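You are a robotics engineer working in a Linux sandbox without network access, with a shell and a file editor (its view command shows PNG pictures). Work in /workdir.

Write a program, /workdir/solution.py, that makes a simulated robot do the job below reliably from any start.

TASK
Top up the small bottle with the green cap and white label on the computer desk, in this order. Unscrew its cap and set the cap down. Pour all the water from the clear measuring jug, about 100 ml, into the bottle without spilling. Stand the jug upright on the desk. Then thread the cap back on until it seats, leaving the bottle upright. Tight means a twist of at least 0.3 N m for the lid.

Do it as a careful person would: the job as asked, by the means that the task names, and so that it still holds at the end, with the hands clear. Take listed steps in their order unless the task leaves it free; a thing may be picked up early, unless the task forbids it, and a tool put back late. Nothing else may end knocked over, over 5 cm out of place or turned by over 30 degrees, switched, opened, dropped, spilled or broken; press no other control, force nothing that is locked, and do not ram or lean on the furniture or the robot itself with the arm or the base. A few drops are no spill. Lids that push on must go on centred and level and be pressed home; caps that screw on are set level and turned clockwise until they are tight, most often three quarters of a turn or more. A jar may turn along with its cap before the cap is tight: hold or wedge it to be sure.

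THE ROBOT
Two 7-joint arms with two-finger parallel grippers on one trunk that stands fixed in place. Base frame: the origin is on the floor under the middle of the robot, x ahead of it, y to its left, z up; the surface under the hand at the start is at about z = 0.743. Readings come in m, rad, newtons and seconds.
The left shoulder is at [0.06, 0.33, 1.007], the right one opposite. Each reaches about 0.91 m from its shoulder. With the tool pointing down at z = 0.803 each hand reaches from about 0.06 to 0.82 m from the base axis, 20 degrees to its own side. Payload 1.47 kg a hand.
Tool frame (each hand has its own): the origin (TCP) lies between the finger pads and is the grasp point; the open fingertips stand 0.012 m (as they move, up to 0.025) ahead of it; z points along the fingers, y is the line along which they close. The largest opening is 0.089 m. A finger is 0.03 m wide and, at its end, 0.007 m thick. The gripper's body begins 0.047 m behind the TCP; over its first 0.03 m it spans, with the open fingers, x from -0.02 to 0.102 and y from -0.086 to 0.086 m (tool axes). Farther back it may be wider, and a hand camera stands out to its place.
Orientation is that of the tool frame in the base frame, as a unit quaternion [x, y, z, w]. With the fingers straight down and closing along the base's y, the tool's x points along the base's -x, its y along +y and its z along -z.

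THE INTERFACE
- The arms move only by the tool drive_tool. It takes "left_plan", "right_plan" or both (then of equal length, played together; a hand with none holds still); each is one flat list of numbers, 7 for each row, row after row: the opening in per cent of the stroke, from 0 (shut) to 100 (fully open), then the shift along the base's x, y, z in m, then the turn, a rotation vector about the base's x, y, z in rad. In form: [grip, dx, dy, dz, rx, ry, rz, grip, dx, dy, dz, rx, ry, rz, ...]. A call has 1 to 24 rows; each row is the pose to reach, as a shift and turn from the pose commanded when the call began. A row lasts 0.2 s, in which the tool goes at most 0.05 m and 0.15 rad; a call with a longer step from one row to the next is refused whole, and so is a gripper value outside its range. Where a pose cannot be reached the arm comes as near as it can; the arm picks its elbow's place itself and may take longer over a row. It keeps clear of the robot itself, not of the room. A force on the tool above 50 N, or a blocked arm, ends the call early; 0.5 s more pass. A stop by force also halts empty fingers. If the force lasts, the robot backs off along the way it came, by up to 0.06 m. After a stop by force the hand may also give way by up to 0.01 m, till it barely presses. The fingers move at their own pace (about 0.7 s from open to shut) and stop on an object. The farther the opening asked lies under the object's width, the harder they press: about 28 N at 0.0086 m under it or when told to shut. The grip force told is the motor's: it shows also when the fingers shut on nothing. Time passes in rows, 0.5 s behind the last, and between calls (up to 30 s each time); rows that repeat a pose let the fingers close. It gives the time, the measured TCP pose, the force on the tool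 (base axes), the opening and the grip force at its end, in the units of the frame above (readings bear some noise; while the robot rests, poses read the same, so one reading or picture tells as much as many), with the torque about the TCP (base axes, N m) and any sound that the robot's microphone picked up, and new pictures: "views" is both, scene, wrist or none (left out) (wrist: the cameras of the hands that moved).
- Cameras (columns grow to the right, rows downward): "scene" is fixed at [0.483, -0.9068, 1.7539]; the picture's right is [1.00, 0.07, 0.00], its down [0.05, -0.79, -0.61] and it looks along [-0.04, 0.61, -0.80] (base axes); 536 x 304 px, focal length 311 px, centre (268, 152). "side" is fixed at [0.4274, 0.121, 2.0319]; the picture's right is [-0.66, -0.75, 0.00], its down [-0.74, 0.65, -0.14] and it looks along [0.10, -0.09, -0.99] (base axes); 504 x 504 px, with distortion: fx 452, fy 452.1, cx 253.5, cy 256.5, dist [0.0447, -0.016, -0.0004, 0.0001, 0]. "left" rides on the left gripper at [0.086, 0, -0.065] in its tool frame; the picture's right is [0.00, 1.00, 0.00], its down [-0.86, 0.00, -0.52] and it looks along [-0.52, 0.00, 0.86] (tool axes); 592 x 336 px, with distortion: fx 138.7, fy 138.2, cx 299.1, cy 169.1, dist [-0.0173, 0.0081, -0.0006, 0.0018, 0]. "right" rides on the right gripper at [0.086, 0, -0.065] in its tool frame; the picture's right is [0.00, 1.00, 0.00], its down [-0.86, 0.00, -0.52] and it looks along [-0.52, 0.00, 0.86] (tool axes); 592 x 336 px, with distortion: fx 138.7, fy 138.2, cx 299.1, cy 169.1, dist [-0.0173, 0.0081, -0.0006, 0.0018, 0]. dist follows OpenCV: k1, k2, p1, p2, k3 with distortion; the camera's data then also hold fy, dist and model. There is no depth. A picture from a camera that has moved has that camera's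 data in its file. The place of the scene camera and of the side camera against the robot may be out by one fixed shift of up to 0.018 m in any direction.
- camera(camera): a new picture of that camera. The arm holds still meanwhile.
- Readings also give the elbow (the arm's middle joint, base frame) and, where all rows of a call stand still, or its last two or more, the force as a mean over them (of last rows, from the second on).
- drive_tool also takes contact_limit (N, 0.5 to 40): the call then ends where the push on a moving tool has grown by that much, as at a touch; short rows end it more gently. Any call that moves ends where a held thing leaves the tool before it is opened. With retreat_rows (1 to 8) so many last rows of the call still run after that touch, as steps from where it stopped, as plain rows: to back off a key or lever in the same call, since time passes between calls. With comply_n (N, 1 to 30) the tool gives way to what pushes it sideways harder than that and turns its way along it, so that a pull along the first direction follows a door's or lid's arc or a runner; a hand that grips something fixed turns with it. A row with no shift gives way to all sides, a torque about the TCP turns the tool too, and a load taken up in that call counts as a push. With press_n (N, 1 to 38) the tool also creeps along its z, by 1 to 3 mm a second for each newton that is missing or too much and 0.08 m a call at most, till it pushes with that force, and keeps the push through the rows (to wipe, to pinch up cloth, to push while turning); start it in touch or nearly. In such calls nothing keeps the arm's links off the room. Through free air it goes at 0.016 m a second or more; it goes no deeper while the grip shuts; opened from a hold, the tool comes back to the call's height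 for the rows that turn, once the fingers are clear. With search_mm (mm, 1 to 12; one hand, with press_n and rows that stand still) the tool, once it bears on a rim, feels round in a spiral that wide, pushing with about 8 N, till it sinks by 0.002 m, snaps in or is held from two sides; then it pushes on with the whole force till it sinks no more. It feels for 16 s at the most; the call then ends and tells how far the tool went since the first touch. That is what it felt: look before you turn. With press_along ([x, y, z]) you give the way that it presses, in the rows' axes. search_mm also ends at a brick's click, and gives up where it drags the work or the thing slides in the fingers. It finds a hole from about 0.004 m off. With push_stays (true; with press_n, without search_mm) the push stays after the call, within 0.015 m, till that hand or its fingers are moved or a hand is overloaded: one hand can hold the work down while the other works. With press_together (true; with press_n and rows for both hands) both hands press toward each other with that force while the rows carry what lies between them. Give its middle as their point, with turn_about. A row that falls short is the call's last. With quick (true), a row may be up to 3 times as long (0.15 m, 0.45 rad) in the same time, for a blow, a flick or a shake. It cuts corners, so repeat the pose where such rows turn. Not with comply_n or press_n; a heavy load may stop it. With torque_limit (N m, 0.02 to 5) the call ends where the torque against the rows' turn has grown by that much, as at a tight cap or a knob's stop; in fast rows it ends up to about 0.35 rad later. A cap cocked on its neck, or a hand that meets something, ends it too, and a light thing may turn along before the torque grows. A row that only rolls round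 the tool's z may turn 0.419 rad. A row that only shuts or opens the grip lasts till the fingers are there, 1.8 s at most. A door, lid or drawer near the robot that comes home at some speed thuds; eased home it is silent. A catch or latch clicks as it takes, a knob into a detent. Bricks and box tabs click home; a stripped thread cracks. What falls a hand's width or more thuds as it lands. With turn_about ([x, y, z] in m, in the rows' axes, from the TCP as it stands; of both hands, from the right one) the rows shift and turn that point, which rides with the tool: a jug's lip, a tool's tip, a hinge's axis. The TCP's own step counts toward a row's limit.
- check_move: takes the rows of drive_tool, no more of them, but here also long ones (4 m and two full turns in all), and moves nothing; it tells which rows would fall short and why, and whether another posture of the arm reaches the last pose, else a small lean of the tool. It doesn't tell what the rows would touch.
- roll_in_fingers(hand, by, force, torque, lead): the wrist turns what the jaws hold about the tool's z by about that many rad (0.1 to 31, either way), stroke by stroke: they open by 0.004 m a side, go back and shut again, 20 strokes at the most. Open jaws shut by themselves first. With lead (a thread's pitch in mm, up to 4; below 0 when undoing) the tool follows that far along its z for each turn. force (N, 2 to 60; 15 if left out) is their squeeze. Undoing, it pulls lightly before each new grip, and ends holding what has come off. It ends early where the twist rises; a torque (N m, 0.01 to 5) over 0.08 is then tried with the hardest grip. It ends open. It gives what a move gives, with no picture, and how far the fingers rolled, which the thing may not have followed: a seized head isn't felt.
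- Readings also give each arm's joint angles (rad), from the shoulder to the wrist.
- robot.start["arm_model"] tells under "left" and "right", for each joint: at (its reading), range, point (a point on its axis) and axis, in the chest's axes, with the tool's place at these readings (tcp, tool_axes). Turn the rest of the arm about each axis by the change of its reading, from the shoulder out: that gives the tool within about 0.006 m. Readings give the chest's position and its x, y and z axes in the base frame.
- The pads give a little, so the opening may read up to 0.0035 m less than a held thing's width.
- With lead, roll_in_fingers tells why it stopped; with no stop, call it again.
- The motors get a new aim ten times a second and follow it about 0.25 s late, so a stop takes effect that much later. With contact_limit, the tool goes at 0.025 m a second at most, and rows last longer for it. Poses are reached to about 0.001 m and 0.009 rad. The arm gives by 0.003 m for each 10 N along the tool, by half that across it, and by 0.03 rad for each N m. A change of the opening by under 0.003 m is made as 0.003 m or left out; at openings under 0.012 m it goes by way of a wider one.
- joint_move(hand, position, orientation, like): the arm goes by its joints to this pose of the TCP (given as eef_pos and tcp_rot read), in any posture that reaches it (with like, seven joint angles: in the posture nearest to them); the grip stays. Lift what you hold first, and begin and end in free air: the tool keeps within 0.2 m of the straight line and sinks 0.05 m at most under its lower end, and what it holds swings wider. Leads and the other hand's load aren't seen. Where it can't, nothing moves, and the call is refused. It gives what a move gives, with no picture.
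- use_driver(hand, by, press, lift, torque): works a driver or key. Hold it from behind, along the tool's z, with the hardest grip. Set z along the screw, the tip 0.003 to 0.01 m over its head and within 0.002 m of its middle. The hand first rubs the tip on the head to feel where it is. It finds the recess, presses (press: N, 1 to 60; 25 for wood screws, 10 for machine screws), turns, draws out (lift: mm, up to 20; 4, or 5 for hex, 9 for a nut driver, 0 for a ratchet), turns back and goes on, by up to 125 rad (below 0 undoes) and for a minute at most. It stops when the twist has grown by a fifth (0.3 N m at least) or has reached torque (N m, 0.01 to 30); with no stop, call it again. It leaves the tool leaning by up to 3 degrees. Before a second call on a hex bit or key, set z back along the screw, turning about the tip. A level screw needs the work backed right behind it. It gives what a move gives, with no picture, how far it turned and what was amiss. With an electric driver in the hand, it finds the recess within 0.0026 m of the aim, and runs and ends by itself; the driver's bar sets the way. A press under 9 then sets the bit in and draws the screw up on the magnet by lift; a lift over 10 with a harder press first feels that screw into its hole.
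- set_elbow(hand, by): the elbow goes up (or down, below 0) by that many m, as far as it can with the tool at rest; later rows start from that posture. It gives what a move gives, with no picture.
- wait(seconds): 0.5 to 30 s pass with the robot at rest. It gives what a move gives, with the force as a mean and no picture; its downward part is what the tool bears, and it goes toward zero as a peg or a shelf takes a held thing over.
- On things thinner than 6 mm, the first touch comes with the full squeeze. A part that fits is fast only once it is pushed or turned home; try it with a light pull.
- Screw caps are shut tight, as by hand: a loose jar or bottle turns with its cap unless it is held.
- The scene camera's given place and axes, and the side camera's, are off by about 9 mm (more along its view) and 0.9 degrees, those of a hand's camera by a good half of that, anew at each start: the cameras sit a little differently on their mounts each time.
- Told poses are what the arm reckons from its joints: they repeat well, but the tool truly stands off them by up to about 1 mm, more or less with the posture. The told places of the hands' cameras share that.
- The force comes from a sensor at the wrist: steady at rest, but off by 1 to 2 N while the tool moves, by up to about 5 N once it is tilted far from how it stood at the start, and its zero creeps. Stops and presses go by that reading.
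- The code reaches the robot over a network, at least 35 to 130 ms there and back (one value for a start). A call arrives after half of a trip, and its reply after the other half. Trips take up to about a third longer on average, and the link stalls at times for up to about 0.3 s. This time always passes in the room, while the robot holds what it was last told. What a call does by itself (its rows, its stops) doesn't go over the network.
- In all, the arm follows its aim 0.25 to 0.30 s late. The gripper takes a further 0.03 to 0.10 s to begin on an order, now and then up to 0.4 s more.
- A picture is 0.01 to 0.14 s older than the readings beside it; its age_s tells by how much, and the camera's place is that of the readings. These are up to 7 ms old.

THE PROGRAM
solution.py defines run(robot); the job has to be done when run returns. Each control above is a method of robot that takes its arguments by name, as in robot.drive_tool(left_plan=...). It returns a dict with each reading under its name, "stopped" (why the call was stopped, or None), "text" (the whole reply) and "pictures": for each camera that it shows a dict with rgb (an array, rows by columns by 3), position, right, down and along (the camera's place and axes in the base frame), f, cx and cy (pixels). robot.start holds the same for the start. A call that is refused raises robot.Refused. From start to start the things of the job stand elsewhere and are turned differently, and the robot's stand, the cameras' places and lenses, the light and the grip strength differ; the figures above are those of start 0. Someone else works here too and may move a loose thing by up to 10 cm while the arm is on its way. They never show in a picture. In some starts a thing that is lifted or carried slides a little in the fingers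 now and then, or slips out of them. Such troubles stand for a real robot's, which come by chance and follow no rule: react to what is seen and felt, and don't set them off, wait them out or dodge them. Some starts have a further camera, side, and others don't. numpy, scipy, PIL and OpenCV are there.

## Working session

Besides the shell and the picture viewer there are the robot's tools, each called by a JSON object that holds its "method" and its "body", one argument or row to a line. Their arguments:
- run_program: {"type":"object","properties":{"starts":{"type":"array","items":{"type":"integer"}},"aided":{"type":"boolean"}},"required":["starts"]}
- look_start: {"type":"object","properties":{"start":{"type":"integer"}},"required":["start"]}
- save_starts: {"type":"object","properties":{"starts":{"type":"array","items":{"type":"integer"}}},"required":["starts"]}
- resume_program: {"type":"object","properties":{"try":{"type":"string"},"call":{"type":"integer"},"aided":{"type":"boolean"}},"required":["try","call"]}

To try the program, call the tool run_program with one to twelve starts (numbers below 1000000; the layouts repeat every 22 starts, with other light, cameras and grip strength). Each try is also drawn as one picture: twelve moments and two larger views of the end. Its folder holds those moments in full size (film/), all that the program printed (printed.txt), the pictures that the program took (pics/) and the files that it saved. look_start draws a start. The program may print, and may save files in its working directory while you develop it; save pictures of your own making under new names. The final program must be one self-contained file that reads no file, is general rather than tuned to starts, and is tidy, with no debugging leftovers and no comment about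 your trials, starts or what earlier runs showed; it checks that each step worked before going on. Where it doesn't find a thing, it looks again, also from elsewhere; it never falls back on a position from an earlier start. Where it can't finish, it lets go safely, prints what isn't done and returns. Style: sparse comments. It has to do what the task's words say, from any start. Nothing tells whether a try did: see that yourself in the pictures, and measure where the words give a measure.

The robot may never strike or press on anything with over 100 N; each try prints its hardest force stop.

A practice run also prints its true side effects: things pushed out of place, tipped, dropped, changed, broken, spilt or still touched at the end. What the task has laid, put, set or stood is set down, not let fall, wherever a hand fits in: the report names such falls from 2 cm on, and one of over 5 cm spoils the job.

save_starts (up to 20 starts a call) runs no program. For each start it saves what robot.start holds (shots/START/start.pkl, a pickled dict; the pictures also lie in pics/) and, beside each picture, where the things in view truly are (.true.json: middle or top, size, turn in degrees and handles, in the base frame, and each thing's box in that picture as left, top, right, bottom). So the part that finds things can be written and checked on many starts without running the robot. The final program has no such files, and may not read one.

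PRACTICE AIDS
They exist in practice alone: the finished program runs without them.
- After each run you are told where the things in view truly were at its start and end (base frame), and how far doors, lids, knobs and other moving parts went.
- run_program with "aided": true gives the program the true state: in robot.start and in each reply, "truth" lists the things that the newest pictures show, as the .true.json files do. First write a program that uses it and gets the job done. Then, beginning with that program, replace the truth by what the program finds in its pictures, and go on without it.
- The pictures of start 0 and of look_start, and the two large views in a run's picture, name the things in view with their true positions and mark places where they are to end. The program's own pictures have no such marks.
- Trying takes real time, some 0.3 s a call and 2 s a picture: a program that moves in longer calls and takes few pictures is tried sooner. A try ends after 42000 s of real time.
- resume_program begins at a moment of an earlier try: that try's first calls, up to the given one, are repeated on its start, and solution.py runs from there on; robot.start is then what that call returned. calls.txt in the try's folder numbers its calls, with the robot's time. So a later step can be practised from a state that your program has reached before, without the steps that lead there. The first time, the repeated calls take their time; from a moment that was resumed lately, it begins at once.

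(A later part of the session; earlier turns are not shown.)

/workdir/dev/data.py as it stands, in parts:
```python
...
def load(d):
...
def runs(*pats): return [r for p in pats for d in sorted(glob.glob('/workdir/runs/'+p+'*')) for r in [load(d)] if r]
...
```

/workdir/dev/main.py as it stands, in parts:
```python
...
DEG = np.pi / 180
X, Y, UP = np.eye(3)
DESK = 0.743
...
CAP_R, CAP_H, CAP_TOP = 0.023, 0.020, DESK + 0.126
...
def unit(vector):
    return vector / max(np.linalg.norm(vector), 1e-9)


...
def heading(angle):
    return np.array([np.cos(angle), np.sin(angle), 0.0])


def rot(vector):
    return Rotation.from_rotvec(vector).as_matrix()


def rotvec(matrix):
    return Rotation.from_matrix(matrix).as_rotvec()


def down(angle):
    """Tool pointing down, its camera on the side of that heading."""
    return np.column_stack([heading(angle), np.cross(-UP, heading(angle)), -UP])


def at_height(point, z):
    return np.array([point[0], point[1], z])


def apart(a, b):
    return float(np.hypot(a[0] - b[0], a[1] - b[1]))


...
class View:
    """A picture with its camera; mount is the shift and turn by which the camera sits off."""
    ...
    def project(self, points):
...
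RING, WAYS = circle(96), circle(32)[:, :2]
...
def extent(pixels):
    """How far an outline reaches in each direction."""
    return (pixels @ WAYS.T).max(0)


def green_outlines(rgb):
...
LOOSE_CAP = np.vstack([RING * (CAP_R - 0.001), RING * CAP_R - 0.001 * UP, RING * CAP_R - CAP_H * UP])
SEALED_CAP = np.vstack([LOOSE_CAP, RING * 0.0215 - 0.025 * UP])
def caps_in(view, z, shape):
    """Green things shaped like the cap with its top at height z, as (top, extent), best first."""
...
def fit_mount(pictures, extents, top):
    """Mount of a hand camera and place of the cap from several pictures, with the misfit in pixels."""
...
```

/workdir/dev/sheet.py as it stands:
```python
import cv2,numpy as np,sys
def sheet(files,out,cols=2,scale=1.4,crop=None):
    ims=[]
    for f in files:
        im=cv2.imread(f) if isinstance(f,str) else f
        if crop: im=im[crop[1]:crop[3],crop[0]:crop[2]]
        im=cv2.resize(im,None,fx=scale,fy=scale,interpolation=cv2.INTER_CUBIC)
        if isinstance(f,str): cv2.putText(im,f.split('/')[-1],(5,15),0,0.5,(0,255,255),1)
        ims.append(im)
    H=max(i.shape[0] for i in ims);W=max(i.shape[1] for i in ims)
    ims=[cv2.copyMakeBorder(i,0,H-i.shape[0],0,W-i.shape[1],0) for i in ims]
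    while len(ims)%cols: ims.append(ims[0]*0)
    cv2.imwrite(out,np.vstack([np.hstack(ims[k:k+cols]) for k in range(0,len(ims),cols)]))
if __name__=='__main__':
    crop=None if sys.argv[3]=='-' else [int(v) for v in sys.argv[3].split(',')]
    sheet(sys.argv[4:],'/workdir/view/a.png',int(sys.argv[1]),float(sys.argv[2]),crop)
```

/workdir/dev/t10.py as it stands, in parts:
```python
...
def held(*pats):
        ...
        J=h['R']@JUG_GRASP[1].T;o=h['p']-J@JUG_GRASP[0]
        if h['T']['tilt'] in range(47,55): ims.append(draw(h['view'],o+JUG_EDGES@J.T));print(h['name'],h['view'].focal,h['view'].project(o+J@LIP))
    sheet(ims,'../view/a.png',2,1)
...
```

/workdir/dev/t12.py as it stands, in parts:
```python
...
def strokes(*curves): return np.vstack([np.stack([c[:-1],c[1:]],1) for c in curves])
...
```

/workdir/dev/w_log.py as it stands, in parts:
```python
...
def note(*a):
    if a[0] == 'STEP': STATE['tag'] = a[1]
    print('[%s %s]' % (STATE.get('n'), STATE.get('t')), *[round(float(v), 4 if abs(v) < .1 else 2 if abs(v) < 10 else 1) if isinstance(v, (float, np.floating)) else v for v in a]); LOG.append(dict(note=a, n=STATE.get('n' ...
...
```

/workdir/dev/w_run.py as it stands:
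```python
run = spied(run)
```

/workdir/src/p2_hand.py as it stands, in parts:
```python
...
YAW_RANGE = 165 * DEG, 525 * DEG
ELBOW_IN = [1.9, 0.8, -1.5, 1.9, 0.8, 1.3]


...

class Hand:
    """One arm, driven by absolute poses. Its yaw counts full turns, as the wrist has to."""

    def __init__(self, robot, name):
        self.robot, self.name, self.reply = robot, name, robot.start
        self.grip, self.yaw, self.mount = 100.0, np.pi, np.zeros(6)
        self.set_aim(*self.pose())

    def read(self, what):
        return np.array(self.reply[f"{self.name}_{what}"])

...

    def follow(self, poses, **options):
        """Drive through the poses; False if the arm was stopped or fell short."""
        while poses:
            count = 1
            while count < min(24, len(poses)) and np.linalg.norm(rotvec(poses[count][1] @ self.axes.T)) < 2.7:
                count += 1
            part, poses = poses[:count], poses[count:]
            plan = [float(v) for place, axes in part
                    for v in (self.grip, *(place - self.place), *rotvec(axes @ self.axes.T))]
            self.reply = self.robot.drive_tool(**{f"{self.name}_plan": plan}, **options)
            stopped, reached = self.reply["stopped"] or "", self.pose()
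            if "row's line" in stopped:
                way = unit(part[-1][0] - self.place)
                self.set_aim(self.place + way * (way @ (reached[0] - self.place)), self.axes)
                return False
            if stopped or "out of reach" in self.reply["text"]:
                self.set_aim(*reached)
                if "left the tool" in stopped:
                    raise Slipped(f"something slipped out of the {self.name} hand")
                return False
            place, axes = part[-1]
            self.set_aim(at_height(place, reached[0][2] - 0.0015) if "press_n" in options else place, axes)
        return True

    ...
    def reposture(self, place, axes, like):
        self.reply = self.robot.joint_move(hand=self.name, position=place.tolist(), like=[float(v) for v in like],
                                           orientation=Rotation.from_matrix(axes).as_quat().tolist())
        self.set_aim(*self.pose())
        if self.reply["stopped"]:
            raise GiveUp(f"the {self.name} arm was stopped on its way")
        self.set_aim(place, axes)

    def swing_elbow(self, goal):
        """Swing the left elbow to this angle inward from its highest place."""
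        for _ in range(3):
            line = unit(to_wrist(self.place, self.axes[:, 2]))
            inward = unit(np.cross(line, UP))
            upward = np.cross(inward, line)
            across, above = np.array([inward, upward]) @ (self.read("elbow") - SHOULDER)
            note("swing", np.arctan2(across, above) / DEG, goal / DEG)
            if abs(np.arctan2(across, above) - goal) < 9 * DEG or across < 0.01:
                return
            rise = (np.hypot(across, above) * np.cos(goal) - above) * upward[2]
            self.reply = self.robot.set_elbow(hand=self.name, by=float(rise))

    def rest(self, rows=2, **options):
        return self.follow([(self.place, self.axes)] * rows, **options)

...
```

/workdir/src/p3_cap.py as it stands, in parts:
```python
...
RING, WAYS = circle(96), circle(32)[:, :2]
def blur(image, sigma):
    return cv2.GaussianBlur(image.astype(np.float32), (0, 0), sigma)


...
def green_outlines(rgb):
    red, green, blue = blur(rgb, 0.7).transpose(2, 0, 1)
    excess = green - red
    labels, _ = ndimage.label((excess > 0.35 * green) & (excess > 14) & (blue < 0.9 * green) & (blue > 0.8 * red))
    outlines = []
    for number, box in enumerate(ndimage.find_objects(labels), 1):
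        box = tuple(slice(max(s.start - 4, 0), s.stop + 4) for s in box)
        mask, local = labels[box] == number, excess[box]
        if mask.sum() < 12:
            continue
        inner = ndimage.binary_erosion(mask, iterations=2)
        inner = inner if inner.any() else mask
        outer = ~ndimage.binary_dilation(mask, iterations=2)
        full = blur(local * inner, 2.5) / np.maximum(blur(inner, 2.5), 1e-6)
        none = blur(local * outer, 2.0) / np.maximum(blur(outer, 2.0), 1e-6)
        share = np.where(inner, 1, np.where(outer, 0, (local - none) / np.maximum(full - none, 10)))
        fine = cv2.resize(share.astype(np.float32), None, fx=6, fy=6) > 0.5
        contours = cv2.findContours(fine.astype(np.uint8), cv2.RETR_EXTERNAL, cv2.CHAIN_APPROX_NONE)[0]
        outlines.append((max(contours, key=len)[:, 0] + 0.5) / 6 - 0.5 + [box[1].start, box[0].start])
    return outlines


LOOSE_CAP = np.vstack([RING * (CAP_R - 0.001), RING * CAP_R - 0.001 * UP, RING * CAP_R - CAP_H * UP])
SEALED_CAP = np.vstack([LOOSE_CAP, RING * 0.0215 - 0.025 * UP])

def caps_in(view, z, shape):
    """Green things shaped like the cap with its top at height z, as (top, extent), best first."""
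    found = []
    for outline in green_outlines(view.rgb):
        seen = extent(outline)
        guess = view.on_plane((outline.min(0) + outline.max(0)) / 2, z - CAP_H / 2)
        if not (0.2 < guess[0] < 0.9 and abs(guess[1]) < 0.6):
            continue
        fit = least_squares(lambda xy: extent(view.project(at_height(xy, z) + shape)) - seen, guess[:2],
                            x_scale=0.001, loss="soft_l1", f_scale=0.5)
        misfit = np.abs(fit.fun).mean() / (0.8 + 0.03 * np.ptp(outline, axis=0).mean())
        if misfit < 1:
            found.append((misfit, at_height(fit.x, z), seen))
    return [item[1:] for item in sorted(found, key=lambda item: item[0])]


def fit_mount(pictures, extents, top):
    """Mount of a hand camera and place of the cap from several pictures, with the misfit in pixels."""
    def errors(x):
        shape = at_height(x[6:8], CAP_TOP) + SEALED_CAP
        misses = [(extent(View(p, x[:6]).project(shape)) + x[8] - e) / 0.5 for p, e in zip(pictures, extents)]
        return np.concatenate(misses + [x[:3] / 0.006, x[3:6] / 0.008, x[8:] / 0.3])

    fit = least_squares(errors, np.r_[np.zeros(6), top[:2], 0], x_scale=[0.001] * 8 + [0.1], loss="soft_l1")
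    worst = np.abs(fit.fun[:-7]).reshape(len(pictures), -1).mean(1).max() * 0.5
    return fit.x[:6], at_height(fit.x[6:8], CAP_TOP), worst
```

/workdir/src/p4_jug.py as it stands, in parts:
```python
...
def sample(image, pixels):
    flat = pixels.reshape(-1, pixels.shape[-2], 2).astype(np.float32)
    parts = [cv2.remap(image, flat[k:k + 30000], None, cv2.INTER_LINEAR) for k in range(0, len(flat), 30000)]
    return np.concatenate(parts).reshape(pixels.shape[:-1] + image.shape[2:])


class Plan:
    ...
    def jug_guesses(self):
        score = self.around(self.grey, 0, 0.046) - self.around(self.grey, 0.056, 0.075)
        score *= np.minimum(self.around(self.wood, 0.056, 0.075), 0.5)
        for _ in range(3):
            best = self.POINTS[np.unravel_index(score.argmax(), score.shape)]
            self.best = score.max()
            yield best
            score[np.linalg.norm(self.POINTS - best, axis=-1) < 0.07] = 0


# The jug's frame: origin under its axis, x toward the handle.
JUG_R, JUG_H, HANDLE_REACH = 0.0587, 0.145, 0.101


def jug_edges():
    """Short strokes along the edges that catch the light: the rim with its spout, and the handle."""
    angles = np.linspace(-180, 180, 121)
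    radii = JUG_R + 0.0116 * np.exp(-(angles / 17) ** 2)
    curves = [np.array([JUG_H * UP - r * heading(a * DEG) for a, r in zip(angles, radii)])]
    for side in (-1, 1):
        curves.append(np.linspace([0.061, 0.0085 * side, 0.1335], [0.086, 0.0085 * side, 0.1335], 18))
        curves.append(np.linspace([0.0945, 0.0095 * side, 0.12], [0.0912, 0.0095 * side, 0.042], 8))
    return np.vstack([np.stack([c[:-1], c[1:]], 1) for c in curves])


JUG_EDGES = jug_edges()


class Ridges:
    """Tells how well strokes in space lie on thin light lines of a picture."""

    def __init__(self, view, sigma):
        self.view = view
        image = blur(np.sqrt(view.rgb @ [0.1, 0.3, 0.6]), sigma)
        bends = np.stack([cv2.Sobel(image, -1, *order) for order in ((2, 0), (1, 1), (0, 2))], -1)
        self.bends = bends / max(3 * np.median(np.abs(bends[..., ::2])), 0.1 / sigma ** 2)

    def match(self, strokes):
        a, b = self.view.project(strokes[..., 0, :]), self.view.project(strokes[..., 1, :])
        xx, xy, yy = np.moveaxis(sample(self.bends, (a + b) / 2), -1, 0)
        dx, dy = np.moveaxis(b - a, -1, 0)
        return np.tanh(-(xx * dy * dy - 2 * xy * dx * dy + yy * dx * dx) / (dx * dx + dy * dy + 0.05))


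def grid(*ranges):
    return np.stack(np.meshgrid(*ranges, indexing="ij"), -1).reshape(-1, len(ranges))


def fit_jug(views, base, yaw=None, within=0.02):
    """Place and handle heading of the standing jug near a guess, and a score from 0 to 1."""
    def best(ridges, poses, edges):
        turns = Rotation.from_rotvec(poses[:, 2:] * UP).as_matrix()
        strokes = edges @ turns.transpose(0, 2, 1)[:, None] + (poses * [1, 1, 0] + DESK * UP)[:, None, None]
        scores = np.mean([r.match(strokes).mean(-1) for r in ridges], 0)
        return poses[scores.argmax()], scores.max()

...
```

```bash
cd /workdir/dev
cat > t13.py <<'E'
from data import *
import sys
def fit(view,p,R,w=1):
    def shape(x): return p+R@([x[0],0,x[1]+.015])+(LOOSE_CAP+.01*UP)*[1,1,-1]@(R@rot(x[2]*Y)).T
    pred=extent(view.project(shape(np.zeros(3))))
    seen=min((extent(o) for o in green_outlines(view.rgb)),key=lambda e:np.abs(e-pred).mean())
    f=least_squares(lambda x:np.r_[extent(view.project(shape(x)))-seen,w*x/[.006,.003,.06]],np.zeros(3),x_scale=[.001,.001,.02],loss='soft_l1',f_scale=.5)
    return f.x*[1000,1000,57.3],np.abs(f.fun[:32]).mean(),f.fun[:32:4]
for r in runs(*sys.argv[1:]):
    print(r['name'])
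    for l in r['log']:
        if 'call' not in l: continue
        if 'left_eef_pos' in l['reply']: rp=l['reply']
        if l.get('call')=='camera' and l['tag'][:4] in('scre','hold','sett') and l['args']['camera']=='left':
            T={t['name']:t for t in l['reply'].get('truth') or []};v=View(l['reply']['pictures']['left'],r['mount'])
            p=np.array(rp['left_eef_pos']);R=Rotation.from_quat(rp['left_tcp_rot']).as_matrix();c=np.array(T['lid']['centre'])
            if rp['left_width']<.047: print('  held true',((c-p)@R-[0,0,.015])*1000,*fit(v,p,R))
            else:
                f=caps_in(v,*((CAP_TOP,SEALED_CAP) if l['tag'][0]=='h' else (DESK+CAP_H,LOOSE_CAP)))
                print('  ',l['tag'][:4],(c-p)@R*1000,'err',((f[0][0]-c)@R*1000)[:2])
E
python3 t13.py 018; python3 -c "
import pickle,numpy as np
c=np.array([pickle.load(open(f'/workdir/shots/{s}/start.pkl','rb'))['chest position'] for s in range(40)]);print(c.min(0),c.max(0))"
```

```text
018_start0
   hold [16.7 -4.6 79.7] err [-0.5 -0.3]
   hold [16.8 -4.5 79.7] err [-0.4 -0.2]
   hold [16.8 -3.5 78.7] err [-0.4 -1.2]
   scre [  1.   -0.8 179.4] err [-3.4  0.2]
   scre [ 2.3 -0.4 50. ] err [-2.8 -0.2]
  held true [2.6 0.2 0. ] [ 0.9 -1.4  1.3] 0.749738196134007 [ 0.5  0.5  0.2 -0.2 -0.6 -0.   0.2  3.3]
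  held true [ 2.5 -0.6 -0.6] [ 17.4  -8.2 -13.3] 2.579649081092025 [ 5.4 -0.9 -2.4  0.5  5.9  0.9 -3.1 -2. ]
018_start1
   hold [ 30.7 -13.1  74.8] err [-1.9  1. ]
   hold [ 30.7 -13.2  74.9] err [-1.9  1. ]
   hold [25.7 -3.9 78.5] err [-0.9  0.7]
   scre [  0.3  -1.4 179.9] err [-2.8  1.1]
   scre [ 2.2 -1.  50. ] err [-2.1  0.7]
  held true [ 2.  -0.3  0.1] [ 0.2 -0.  -0.2] 0.46057148585080676 [ 0.  -0.2  0.2 -0.   0.   0.   0.1  2.3]
  held true [2.7 1.2 0. ] [ 1.3 -0.4 -1.4] 0.5250033462955697 [ 0.1 -0.5  0.1  1.   1.4  0.2  0.4 -0.4]
018_start17
   hold [29.9  1.  79.7] err [-0.9 -0.5]
   hold [29.9  1.  79.7] err [-0.6 -0.5]
   hold [29.9  0.  78.7] err [-0.3 -0.7]
   scre [ -0.1  -0.4 179.1] err [-3.1 -0.6]
   scre [ 2.8  0.3 49.6] err [-2.4  0.1]
  held true [1.4 0.4 0.3] [-0.2  0.1 -0.3] 0.6442699448096709 [-0.1 -0.4 -0.2  2.8  0.8  0.1  0.4  0.1]
  held true [ 1.7  0.8 -2.4] [ 0.4 -2.3 -2.5] 0.5310680518128166 [ 0.1 -0.4 -0.4  0.6  2.1 -0.2 -0.1  0.3]
018_start21
   hold [23.5  0.5 80.4] err [-0.4  0.6]
   hold [23.5  0.5 80.4] err [-0.3  0.6]
   hold [23.5  0.5 79.4] err [-0.3  0.2]
018_start7
   hold [21.2  0.6 80.1] err [-0.5 -0.3]
   hold [21.3  0.7 80.1] err [-0.3 -0.2]
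   hold [21.3  0.7 79.1] err [-0.4 -0.7]
   scre [  2.6  -0.6 179.9] err [-3.6 -0.4]
   scre [ 3.4 -0.2 50.8] err [-2.4  0.2]
  held true [1.9 0.3 1.2] [ 1.3  0.1 -0.7] 0.36582141254057987 [-0.7 -0.5  0.2  0.3  0.5  0.3  0.2 -0.1]
  held true [ 2.6 -0.2 -1.1] [ 20.5 -10.8 -12.6] 2.9059117046227314 [ 4.6 -1.5 -2.1  0.8  7.4  0.4 -3.4 -1.6]
018_start8
   hold [18.8 -5.6 80.2] err [-2.   0.4]
   hold [18.9 -5.6 80.2] err [-1.9  0.4]
   hold [18.9 -4.6 79.2] err [-1.8 -0.4]
[-2.0000e-04 -2.0000e-04  1.0068e+00] [2.0000e-04 4.0000e-04 1.0072e+00]
```

```bash
cd /workdir/dev && cat > t14.py <<'E'
from data import *
ims=[]
for r in runs('018_start1','018_start7'):
    for v in r['V']:
        if v['cam']=='left' and v['n'] in ([5,11]+[x['n'] for x in r['V'] if x['tag'][:4]=='scre'][:3]):
            c=np.array(v['T']['lid']['centre']);sh=SEALED_CAP if c[2]>.8 else LOOSE_CAP;top=at_height(c,CAP_TOP if c[2]>.8 else .763)
            uv=v['view'].project(top+sh);m=uv.mean(0).astype(int);w=int(np.ptp(uv,axis=0).max()*.7);s=300/(2*w)
            im=cv2.resize(v['view'].rgb[m[1]-w:m[1]+w,m[0]-w:m[0]+w,::-1],(300,300),interpolation=cv2.INTER_CUBIC)
            cv2.polylines(im,[cv2.convexHull((((uv-m+w+.5)*s-.5)).astype(np.int32))],True,(0,0,255),1);ims.append(im)
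sheet(ims,'../view/a.png',5,1)
E
python3 t14.py
```

```text
(no output)
```

View /workdir/view/a.png

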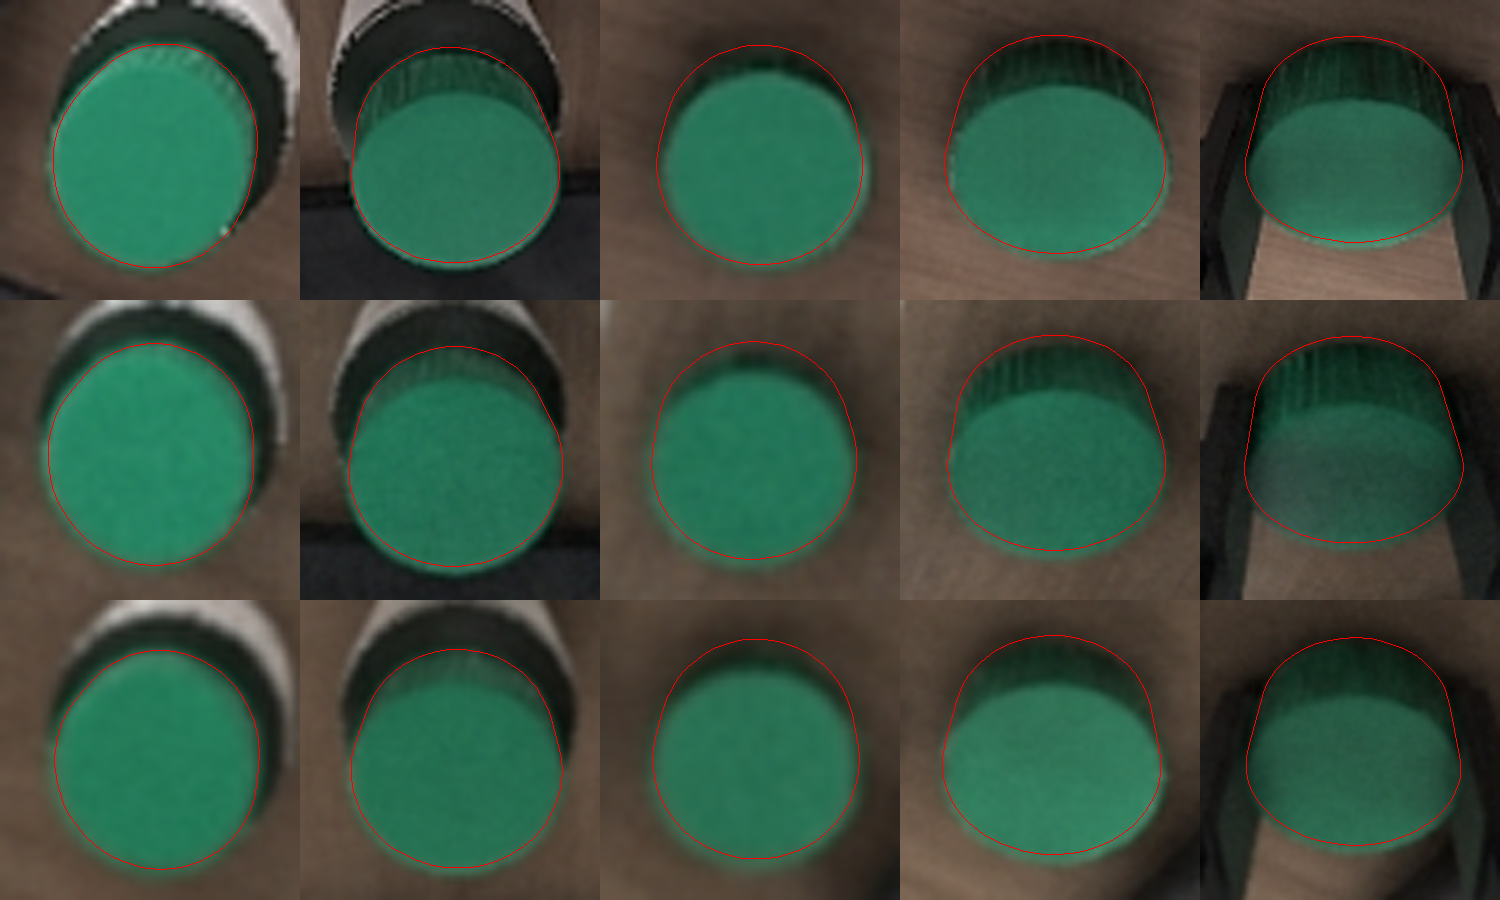

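```bash
cd /workdir/dev && cat > t15.py <<'E'
from data import *
import main as M
R_=runs('016','017','018')
cal=[]
for r in R_:
    V=[v for v in r['V'] if v['cam']=='left'][:4];f=[caps_in(View(v['pic']),CAP_TOP,SEALED_CAP) for v in V]
    if all(f): cal.append((r,[v['pic'] for v in V],[x[0][1] for x in f],np.array(V[-1]['T']['lid']['centre'])))
for rt,rr,zr in ((.022,.0215,.025),(.023,.0215,.025),(.023,.0215,.024),(.023,.021,.024),(.023,.0215,.0225)):
    M.SEALED_CAP=np.vstack([RING*rt,RING*CAP_R-.001*UP,RING*CAP_R-CAP_H*UP,RING*rr-zr*UP])
    F=[fit_mount(p,e,c) for r,p,e,c in cal];E=np.array([f[1]-c[3] for f,c in zip(F,cal)])[:,:2]*1000
    print(rt,rr,zr,'mount',np.mean([f[0] for f in F],0)*1000,'misfit %.3f'%np.mean([f[2] for f in F]),E.mean(0),E.std(0))
E
python3 t15.py
```

```text
0.022 0.0215 0.025 mount [-0.6  1.1 -0.6 -2.1 -2.4 -0.8] misfit 0.364 [-0.2 -0.7] [0.4 0.4]
0.023 0.0215 0.025 mount [-0.6  1.4 -1.5 -2.7 -2.3 -1.1] misfit 0.352 [-0.2 -0.7] [0.4 0.4]
0.023 0.0215 0.024 mount [-0.5  1.4 -1.5 -2.6 -2.6 -1. ] misfit 0.356 [-0.2 -0.7] [0.4 0.4]
0.023 0.021 0.024 mount [-0.5  1.4 -1.5 -2.6 -2.6 -1. ] misfit 0.356 [-0.2 -0.7] [0.4 0.4]
0.023 0.0215 0.0225 mount [-0.5  1.4 -1.5 -2.6 -2.6 -1. ] misfit 0.356 [-0.2 -0.7] [0.4 0.4]
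```

```bash
cd /workdir/dev && cat > t13.py <<'E'
from data import *
import sys
def fit(view,p,R,sh):
    def shape(x): return p+R@([x[0],0,x[1]+.005])+sh*[1,1,-1]@R.T
    pred=extent(view.project(shape(np.zeros(2))))
    seen=min((extent(o) for o in green_outlines(view.rgb)),key=lambda e:np.abs(e-pred).mean())
    f=least_squares(lambda x:np.r_[extent(view.project(shape(x)))-seen,x/[.006,.003]],np.zeros(2),x_scale=.001,loss='soft_l1',f_scale=.5)
    return f.x*1000,np.abs(f.fun[:32]).mean()
RR=runs(*sys.argv[1:])
for rt,h in((.023,.02),(.0233,.018),(.0233,.015),(.0235,.012)):
  sh=np.vstack([RING*rt,RING*CAP_R-h*UP]);A=[];B=[]
  for r in RR:
    for l in r['log']:
        if 'call' not in l: continue
        if 'left_eef_pos' in l['reply']: rp=l['reply']
        if l.get('call')=='camera' and l['tag'][:4] in('scre','sett') and l['args']['camera']=='left':
            T={t['name']:t for t in l['reply'].get('truth') or []};v=View(l['reply']['pictures']['left'],r['mount'])
            p=np.array(rp['left_eef_pos']);R=Rotation.from_quat(rp['left_tcp_rot']).as_matrix();c=np.array(T['lid']['centre'])
            if rp['left_width']<.047:
                x,m=fit(v,p,R,sh)
                if m<1.5:A.append([*(x-(((c-p)@R-[0,0,.015])*1000)[::2]),m*10])
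            elif p[2]<.82: B.append(((caps_in(v,DESK+CAP_H,sh)[0][0]-c)@R*1000)[0])
  print(rt,h,'held',np.array(A).T.round(1).tolist(),'desk',np.array(B))
E
python3 t13.py 018
```

```text
0.023 0.02 held [[-2.6, -2.5, -1.8, -2.2, -1.6, -1.2], [0.2, 1.0, 0.4, 0.8, 0.6, 0.0], [8.1, 4.8, 5.3, 6.8, 5.9, 3.4]] desk [-2.3 -1.9 -2.  -2. ]
0.0233 0.018 held [[-1.4, -1.5, -0.6, -1.1, -0.4, 0.1], [-0.1, 0.9, 0.2, 0.8, 0.6, -0.4], [7.4, 5.8, 6.7, 7.4, 8.2, 4.1]] desk [-1.7 -1.3 -1.3 -1.3]
0.0233 0.015 held [[0.5, 0.6, 1.5, 1.1, 1.7, 2.2], [-1.1, -0.1, -0.6, 0.1, -0.2, -1.6], [8.6, 8.6, 9.8, 10.3, 11.6, 6.3]] desk [-1.2 -0.4 -0.4 -0.8]
0.0235 0.012 held [[2.1, 2.3, 3.3, 2.9, 3.9], [-1.6, -0.7, -1.1, -0.3, -2.2], [11.2, 12.7, 14.0, 14.5, 9.7]] desk [-0.6  0.2  0.6 -0. ]
```

```bash
cd /workdir && cp -r src src_v1 && python3 - <<'E'
s=open('src/p2_hand.py').read()
s=s.replace('''ELBOW_IN = [1.9, 0.8, -1.5, 1.9, 0.8, 1.3]
''','''
# With its elbow swung inward this far, the left arm is clear of both the wall and the right arm.
SWINGS = 24 * DEG, 64 * DEG
ELBOW_IN = [1.9, 0.8, -1.5, 1.9, 0.8, 1.3, -2.5]
''')
s=s.replace('''class Hand:
''','''class Linkage:
    """A model of an arm; its swing is the elbow's angle to the right from its highest place."""

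    def __init__(self, model, chest, angles):
        self.model, self.chest = {key: np.array(value) for key, value in model.items()}, np.array(chest)
        self.set(angles)

    def set(self, angles):
        turn, shift, points, hinges = np.eye(3), self.chest, [], []
        for point, axis, change in zip(self.model["point"], self.model["axis"], angles - self.model["at"]):
            points.append(turn @ point + shift)
            hinges.append(turn @ axis)
            turn = turn @ rot(unit(axis) * change)
            shift = points[-1] - turn @ point
        self.angles, self.elbow = angles, points[3]
        self.place, self.axes = turn @ self.model["tcp"] + shift, turn @ self.model["tool_axes"].T
        self.rates = np.hstack([np.cross(hinges, self.place - points), hinges]).T
        line = unit(points[5] - points[1])
        aside = unit(np.cross(line, UP))
        self.swing = np.arctan2(*np.array([aside, np.cross(aside, line)]) @ (self.elbow - points[1]))

    def reach(self, place, axes):
        for _ in range(2):
            miss = np.r_[place - self.place, rotvec(axes @ self.axes.T)]
            self.set(self.angles + np.linalg.lstsq(self.rates, miss, rcond=0.01)[0])
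        return self.swing

    def swing_to(self, goal):
        place, axes = self.place, self.axes
        for _ in range(16):
            angles, swing, idle = self.angles, self.swing, np.linalg.svd(self.rates)[2][-1]
            self.set(angles + 0.001 * idle)
            self.set(angles + idle * np.clip((goal - swing) * 0.001 / (self.swing - swing), -0.2, 0.2))
            self.reach(place, axes)


class Hand:
''')
a=s.index('    def follow(');b=s.index('            plan = [')
s=s[:a]+'''    def follow(self, poses, unbroken=False, **options):
        """Drive through the poses; False if the arm was stopped or fell short."""
        while poses:
            count = 1
            while count < min(24, len(poses)) and np.linalg.norm(rotvec(poses[count][1] @ self.axes.T)) < 2.7:
                count += 1
            if self.name == "left" and not unbroken:
                count = self.ready_elbow(poses[:count])
            part, poses = poses[:count], poses[count:]
'''+s[b:]
a=s.index('    def swing_elbow(');b=s.index('    def rest(')
s=s[:a]+'''    def linkage(self):
        return Linkage(self.robot.start["arm_model"][self.name], self.reply["chest position"], self.read("joint angles"))

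    def ready_elbow(self, poses):
        """Set the elbow so that it stays within its swings on the way; for how many of the poses it will."""
        arm = self.linkage()
        swings = [arm.swing]
        for pose in poses:
            if np.ptp(swings + [arm.reach(*pose)]) > np.ptp(SWINGS) and len(swings) > 1:
                break
            swings.append(arm.swing)
        if min(swings) < SWINGS[0] - 3 * DEG or max(swings) > SWINGS[1] + 3 * DEG:
            self.swing_elbow(np.mean(SWINGS) + swings[0] - (min(swings) + max(swings)) / 2)
        return len(swings) - 1

    def swing_elbow(self, goal):
        for _ in range(3):
            arm = self.linkage()
            swing, height = arm.swing, arm.elbow[2]
            # Only a move by the joints takes the elbow over its highest place to a chosen side.
            if abs(swing) < 6 * DEG:
                arm.swing_to(14 * DEG)
                note("cross", swing / DEG)
                self.reposture(self.place, self.axes, arm.angles)
                continue
            arm.swing_to(goal if swing > 0 else 0)
            self.reply = self.robot.set_elbow(hand=self.name, by=float(arm.elbow[2] - height + 0.01 * (swing < 0)))
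            note("swing", swing / DEG, goal / DEG, self.linkage().swing / DEG)
            if swing > 0:
                return

'''+s[b:]
s=s.replace("return self.follow([(self.place, self.axes)] * rows, **options)","return self.follow([(self.place, self.axes)] * rows, unbroken=True, **options)")
open('src/p2_hand.py','w').write(s)

s=open('src/p3_cap.py').read()
a=s.index('LOOSE_CAP = ');b=s.index('def caps_in')
s=s[:a]+'''# Off the bottle, the cap's lower edge lies in its own shade.
SEALED_CAP = np.vstack([RING * (CAP_R - 0.001), RING * CAP_R - 0.001 * UP, RING * CAP_R - CAP_H * UP,
                        RING * 0.0215 - 0.025 * UP])
LOOSE_CAP = np.vstack([RING * (CAP_R + 0.0003), RING * CAP_R - 0.0165 * UP])


'''+s[b:]
s=s.replace('''        outlines.append((max(contours, key=len)[:, 0] + 0.5) / 6 - 0.5 + [box[1].start, box[0].start])
''','''        contour = max(contours, key=len)
        if fine.sum() > 0.7 * cv2.contourArea(cv2.convexHull(contour)):
            outlines.append((contour[:, 0] + 0.5) / 6 - 0.5 + [box[1].start, box[0].start])
''')
s=s.replace('''def fit_mount(''','''def fit_held_cap(view, top, toward):
    """How far the cap between the fingers is off its expected top, and the misfit in pixels."""
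    def outline(x):
        return extent(view.project(top + x[0] * toward + x[1] * UP + LOOSE_CAP))

    seen = min((extent(pixels) for pixels in green_outlines(view.rgb)), default=np.zeros(len(WAYS)),
               key=lambda reaches: np.abs(reaches - outline([0, 0])).mean())
    fit = least_squares(lambda x: np.r_[outline(x) - seen, x / [0.006, 0.003]], np.zeros(2),
                        x_scale=0.001, loss="soft_l1", f_scale=0.5)
    return fit.x[0] * toward + fit.x[1] * UP, np.abs(fit.fun[:-2]).mean()


def fit_mount(''')
open('src/p3_cap.py','w').write(s)

s=open('src/p4_jug.py').read()
s=s.replace("            self.best = score.max()\n","")
a=s.index("# The jug's frame");b=s.index('def grid(')
s=s[:a]+'''# The jug's frame: origin under its axis, x toward the handle.
JUG_R, JUG_FOOT_R, JUG_H = 0.060, 0.049, 0.145
JUG_HOLD, LIP = np.array([0.0767, 0, 0.125]), np.array([-0.0713, 0, 0.143])


def rim(first, last, count, radius=JUG_R - 0.0013):
    return np.array([JUG_H * UP + (radius + 0.0116 * np.exp(-((abs(a) - 180) / 17) ** 2)) * heading(a * DEG)
                     for a in np.linspace(first, last, count)])


def wall(first, last, count):
    return np.array([z * UP + np.interp(z, [0, JUG_H], [JUG_FOOT_R, JUG_R]) * heading(a * DEG)
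                     for a, z in np.linspace(first, last, count)])


def strokes_along(*curves):
    return np.vstack([np.stack([curve[:-1], curve[1:]], 1) for curve in curves])


# Seen from above, the rim and the handle's edges catch the light.
JUG_LINES = strokes_along(rim(0, 360, 121),
                          *(np.linspace([0.061, y, 0.1335], [0.086, y, 0.1335], 18) for y in (-0.0085, 0.0085)),
                          *(np.linspace([0.0945, y, 0.12], [0.0912, y, 0.042], 8) for y in (-0.0095, 0.0095)))

# Seen from the hand that holds it: the near rim, the body's outline and the handle's.
HELD_RIM = strokes_along(rim(-35, -165, 41))
HELD_BODY = strokes_along(wall((8, 0.125), (8, 0), 13), wall((8, 0), (-105, 0), 9),
                          wall((-105, 0), (-105, 0.14), 19), rim(-115, -255, 29, JUG_R))
HELD_HANDLE = strokes_along(np.linspace([0.064, -0.0105, 0.1314], [0.086, -0.0105, 0.1314], 5),
                            np.linspace([0.086, 0.011, 0.1382], [0.064, 0.011, 0.1382], 5))
HELD_GLINT = np.array([0, -0.001, 0.0015])


class Edges:
    """Tells how well strokes in space lie on a picture's thin light lines, or on its steps in brightness."""

    def __init__(self, view, sigma):
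        self.view = view
        image = blur(np.sqrt(view.rgb @ [0.1, 0.3, 0.6]), sigma)
        slopes, bends = (np.stack([cv2.Sobel(image, -1, order - k, k) for k in range(order + 1)], -1) for order in (1, 2))
        self.slopes = slopes / (np.linalg.norm(slopes, axis=-1, keepdims=True) + 1 / sigma)
        self.bends = bends / max(3 * np.median(np.abs(bends[..., ::2])), 0.1 / sigma ** 2)

    def under(self, image, strokes):
        a, b = self.view.project(strokes[..., 0, :]), self.view.project(strokes[..., 1, :])
        way = (b - a) / np.sqrt(((b - a) ** 2).sum(-1, keepdims=True) + 0.05)
        return *np.moveaxis(sample(image, (a + b) / 2), -1, 0), *np.moveaxis(way, -1, 0)

    def lines(self, strokes):
        xx, xy, yy, dx, dy = self.under(self.bends, strokes)
        return np.tanh(2 * xy * dx * dy - xx * dy * dy - yy * dx * dx).mean(-1)

    def steps(self, strokes):
        x, y, dx, dy = self.under(self.slopes, strokes)
        across = y * dx - x * dy
        return np.maximum(np.maximum(across, -0.5 * across) - np.abs(x * dx + y * dy), 0).mean(-1)


'''+s[b:]
s=s.replace("def best(ridges, poses, edges):","def best(edges, poses, lines):").replace("strokes = edges @","strokes = lines @").replace("[r.match(strokes).mean(-1) for r in ridges]","[e.lines(strokes) for e in edges]").replace("Ridges(","Edges(").replace("JUG_EDGES","JUG_LINES")
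s=s.rstrip()+'''


def fit_held_jug(view, base, axes):
    """Base and axes of the jug between the fingers, near these, and a score that is over 1 for a clear fit."""
    def placed(slides, points):
        turns = Rotation.from_rotvec(slides[:, 3:]).as_matrix().transpose(0, 2, 1)[:, None]
        return ((points - JUG_HOLD) @ turns + (JUG_HOLD + slides[:, :3])[:, None, None]) @ axes.T + base

    spread, draw = np.array([0.001, 0.0035, 0.004, 0.02, 0.05, 0.045]), np.random.default_rng(0).standard_normal
    slides = draw((3000, 6)) * spread
    for sigma, scatter in ((3.5, 0.35), (3, 0.25), (2.5, 0.17), (2, 0.11), (1.6, 0.07), (1.4, 0.04), (1.4, 0)):
        edges = Edges(view, sigma)
        near_rim, body, handle = (placed(slides, part + HELD_GLINT) for part in (HELD_RIM, HELD_BODY, HELD_HANDLE))
        scores = (edges.lines(near_rim) + 2 * edges.steps(body) + 0.5 * edges.steps(handle)
                  - 0.01 * ((slides / spread) ** 2).sum(1))
        best = slides[np.argsort(-scores)[:30]]
        slides = np.vstack([best, np.repeat(best, 40, 0) + draw((1200, 6)) * spread * scatter])
    return placed(best, np.zeros((1, 1, 3)))[0, 0, 0], axes @ rot(best[0, 3:]), scores.max()


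'''
open('src/p4_jug.py','w').write(s)
E
sh mk.sh dev/w_log.py dev/w_run.py; cd dev; cat > t16.py <<'E'
from t10 import *
H=held('018');A=[];B=[];C=[]
for h in H:
    J=h['R']@down(-90*DEG).T;o=h['p']-J@[.0767,0,.126]
    b,a,s=fit_held_jug(h['view'],o,J);A.append(s)
    if 45<h['T']['tilt']<60: print(h['name'],(b+a@LIP-o-J@LIP)@J*1000,round(s,2))
    if h['T']['tilt']<10:
        B.append(fit_held_jug(h['view'],o+J@[.012,0,0],J)[2]);C.append(fit_held_jug(h['view'],o+J@[0,.02,0],J)[2])
print(np.sort(A)[:6]*10,np.sort(B)*10,np.sort(C)*10)
N=[]
for r in runs('018'):
    for v in r['V'][:4]:
        p=v['pic'];J=np.column_stack([p['right'],p['down'],p['along']])@np.array([[0,1,0],[-.857,0,-.515],[-.515,0,.857]]);tcp=p['position']-J@[.086,0,-.065];J=J@down(-90*DEG).T
        N.append(fit_held_jug(v['view'],tcp-J@JUG_HOLD,J)[2])
print(np.sort(N)*10)
import json
bad=[]
for s in range(40):
    S=pickle.load(open(f'../shots/{s}/start.pkl','rb'));T={}
    for c in S['pictures']: T.update({t['name']:t for t in json.load(open(f'../shots/{s}/pics/000_{c}.true.json'))['things']})
    bad.append([round(apart(f[0][0],T['lid']['centre'])*1000) if f else -1 for c in('left','right','scene') for f in [caps_in(View(S['pictures'][c]),CAP_TOP,SEALED_CAP)]])
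print(bad)
l=[x for x in pickle.load(open('../runs/018_start8/log.pkl','rb')) if 'call' in x]
q=np.array(l[80]['reply']['left_joint angles']);k=Linkage(l[0]['reply']['arm_model']['left'],l[0]['reply']['chest position'],q);p0,R0=k.place,k.axes;print(k.swing/DEG,(k.place-l[80]['reply']['left_eef_pos'])*1000)
k.swing_to(14*DEG);q1=k.angles;print(k.swing/DEG,q,q1);k.set((q+q1)/2);print((k.place-p0)*1000,rotvec(k.axes@R0.T)/DEG)
E
python3 t16.py
```

```text
018_start0 [0.  1.1 1. ] 2.08
018_start0 [0.5 1.4 2. ] 2.22
018_start1 [ 0.   1.2 -2. ] 2.13
018_start1 [-0.5  2.  -1.5] 2.43
018_start17 [ -1.6   1.9 -11. ] 2.28
018_start17 [-0.3  2.4 -9.9] 2.45
018_start21 [-1.5  0.8 -0.4] 1.7
018_start21 [-0.8  2.4  0.1] 1.82
018_start7 [-0.7  1.  -0.2] 2.29
018_start7 [0.2 1.2 0.2] 2.45
018_start8 [-0.2  0.5 -0. ] 1.46
018_start8 [ 0.  -0.4  0.1] 1.58
[11.9 12.5 13.2 13.3 13.6 13.7] [ 7.8  8.9  9.   9.2  9.5  9.6 10.  10.4 11.  11.3 11.5 12.1 12.4 12.4 13.5 13.7] [ 8.4  8.5  8.6  9.7  9.8  9.9 10.3 10.5 10.5 10.6 10.9 11.2 11.3 11.4 11.9 12. ]
[ 5.5  5.8  6.   6.   7.   7.1  7.3  7.3  7.3  7.4  7.5  7.5  7.7  7.8  8.1  8.5  8.6  8.7  9.3  9.4  9.5  9.7 10.9 11.1]
[[9, 13, 9], [4, 2, 14], [6, 9, 27], [10, 11, 29], [5, 10, 17], [8, 7, 24], [8, 5, 24], [3, 0, 29], [6, 4, 28], [10, 12, 43], [5, 5, 29], [2, 4, 29], [6, 3, 29], [5, 6, 40], [6, 3, 15], [2, 3, 16], [5, 7, 5], [9, 6, 11], [11, 2, 9], [-1, 8, 47], [8, 5, 16], [3, 3, 7], [2, 5, 55], [9, 3, 20], [3, 3, 24], [5, 8, 31], [4, 10, 11], [10, 3, 18], [13, 7, 29], [7, 6, 35], [2, 5, 5], [5, 8, 13], [7, 12, 41], [6, 4, 26], [8, 2, 15], [10, 3, 17], [5, 6, 22], [4, 3, 42], [10, 6, 24], [6, 11, 29]]
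0.9359649193736912 [-0.2 -0.8  0.1]
14.000000000000014 [ 2.   0.  -1.2  2.2 -1.1  0.9  0.3] [ 2.3  0.2 -1.6  2.2 -0.9  0.8  0.2]
[ -1.2   1.  -11. ] [0.9 1.2 0.1]
```

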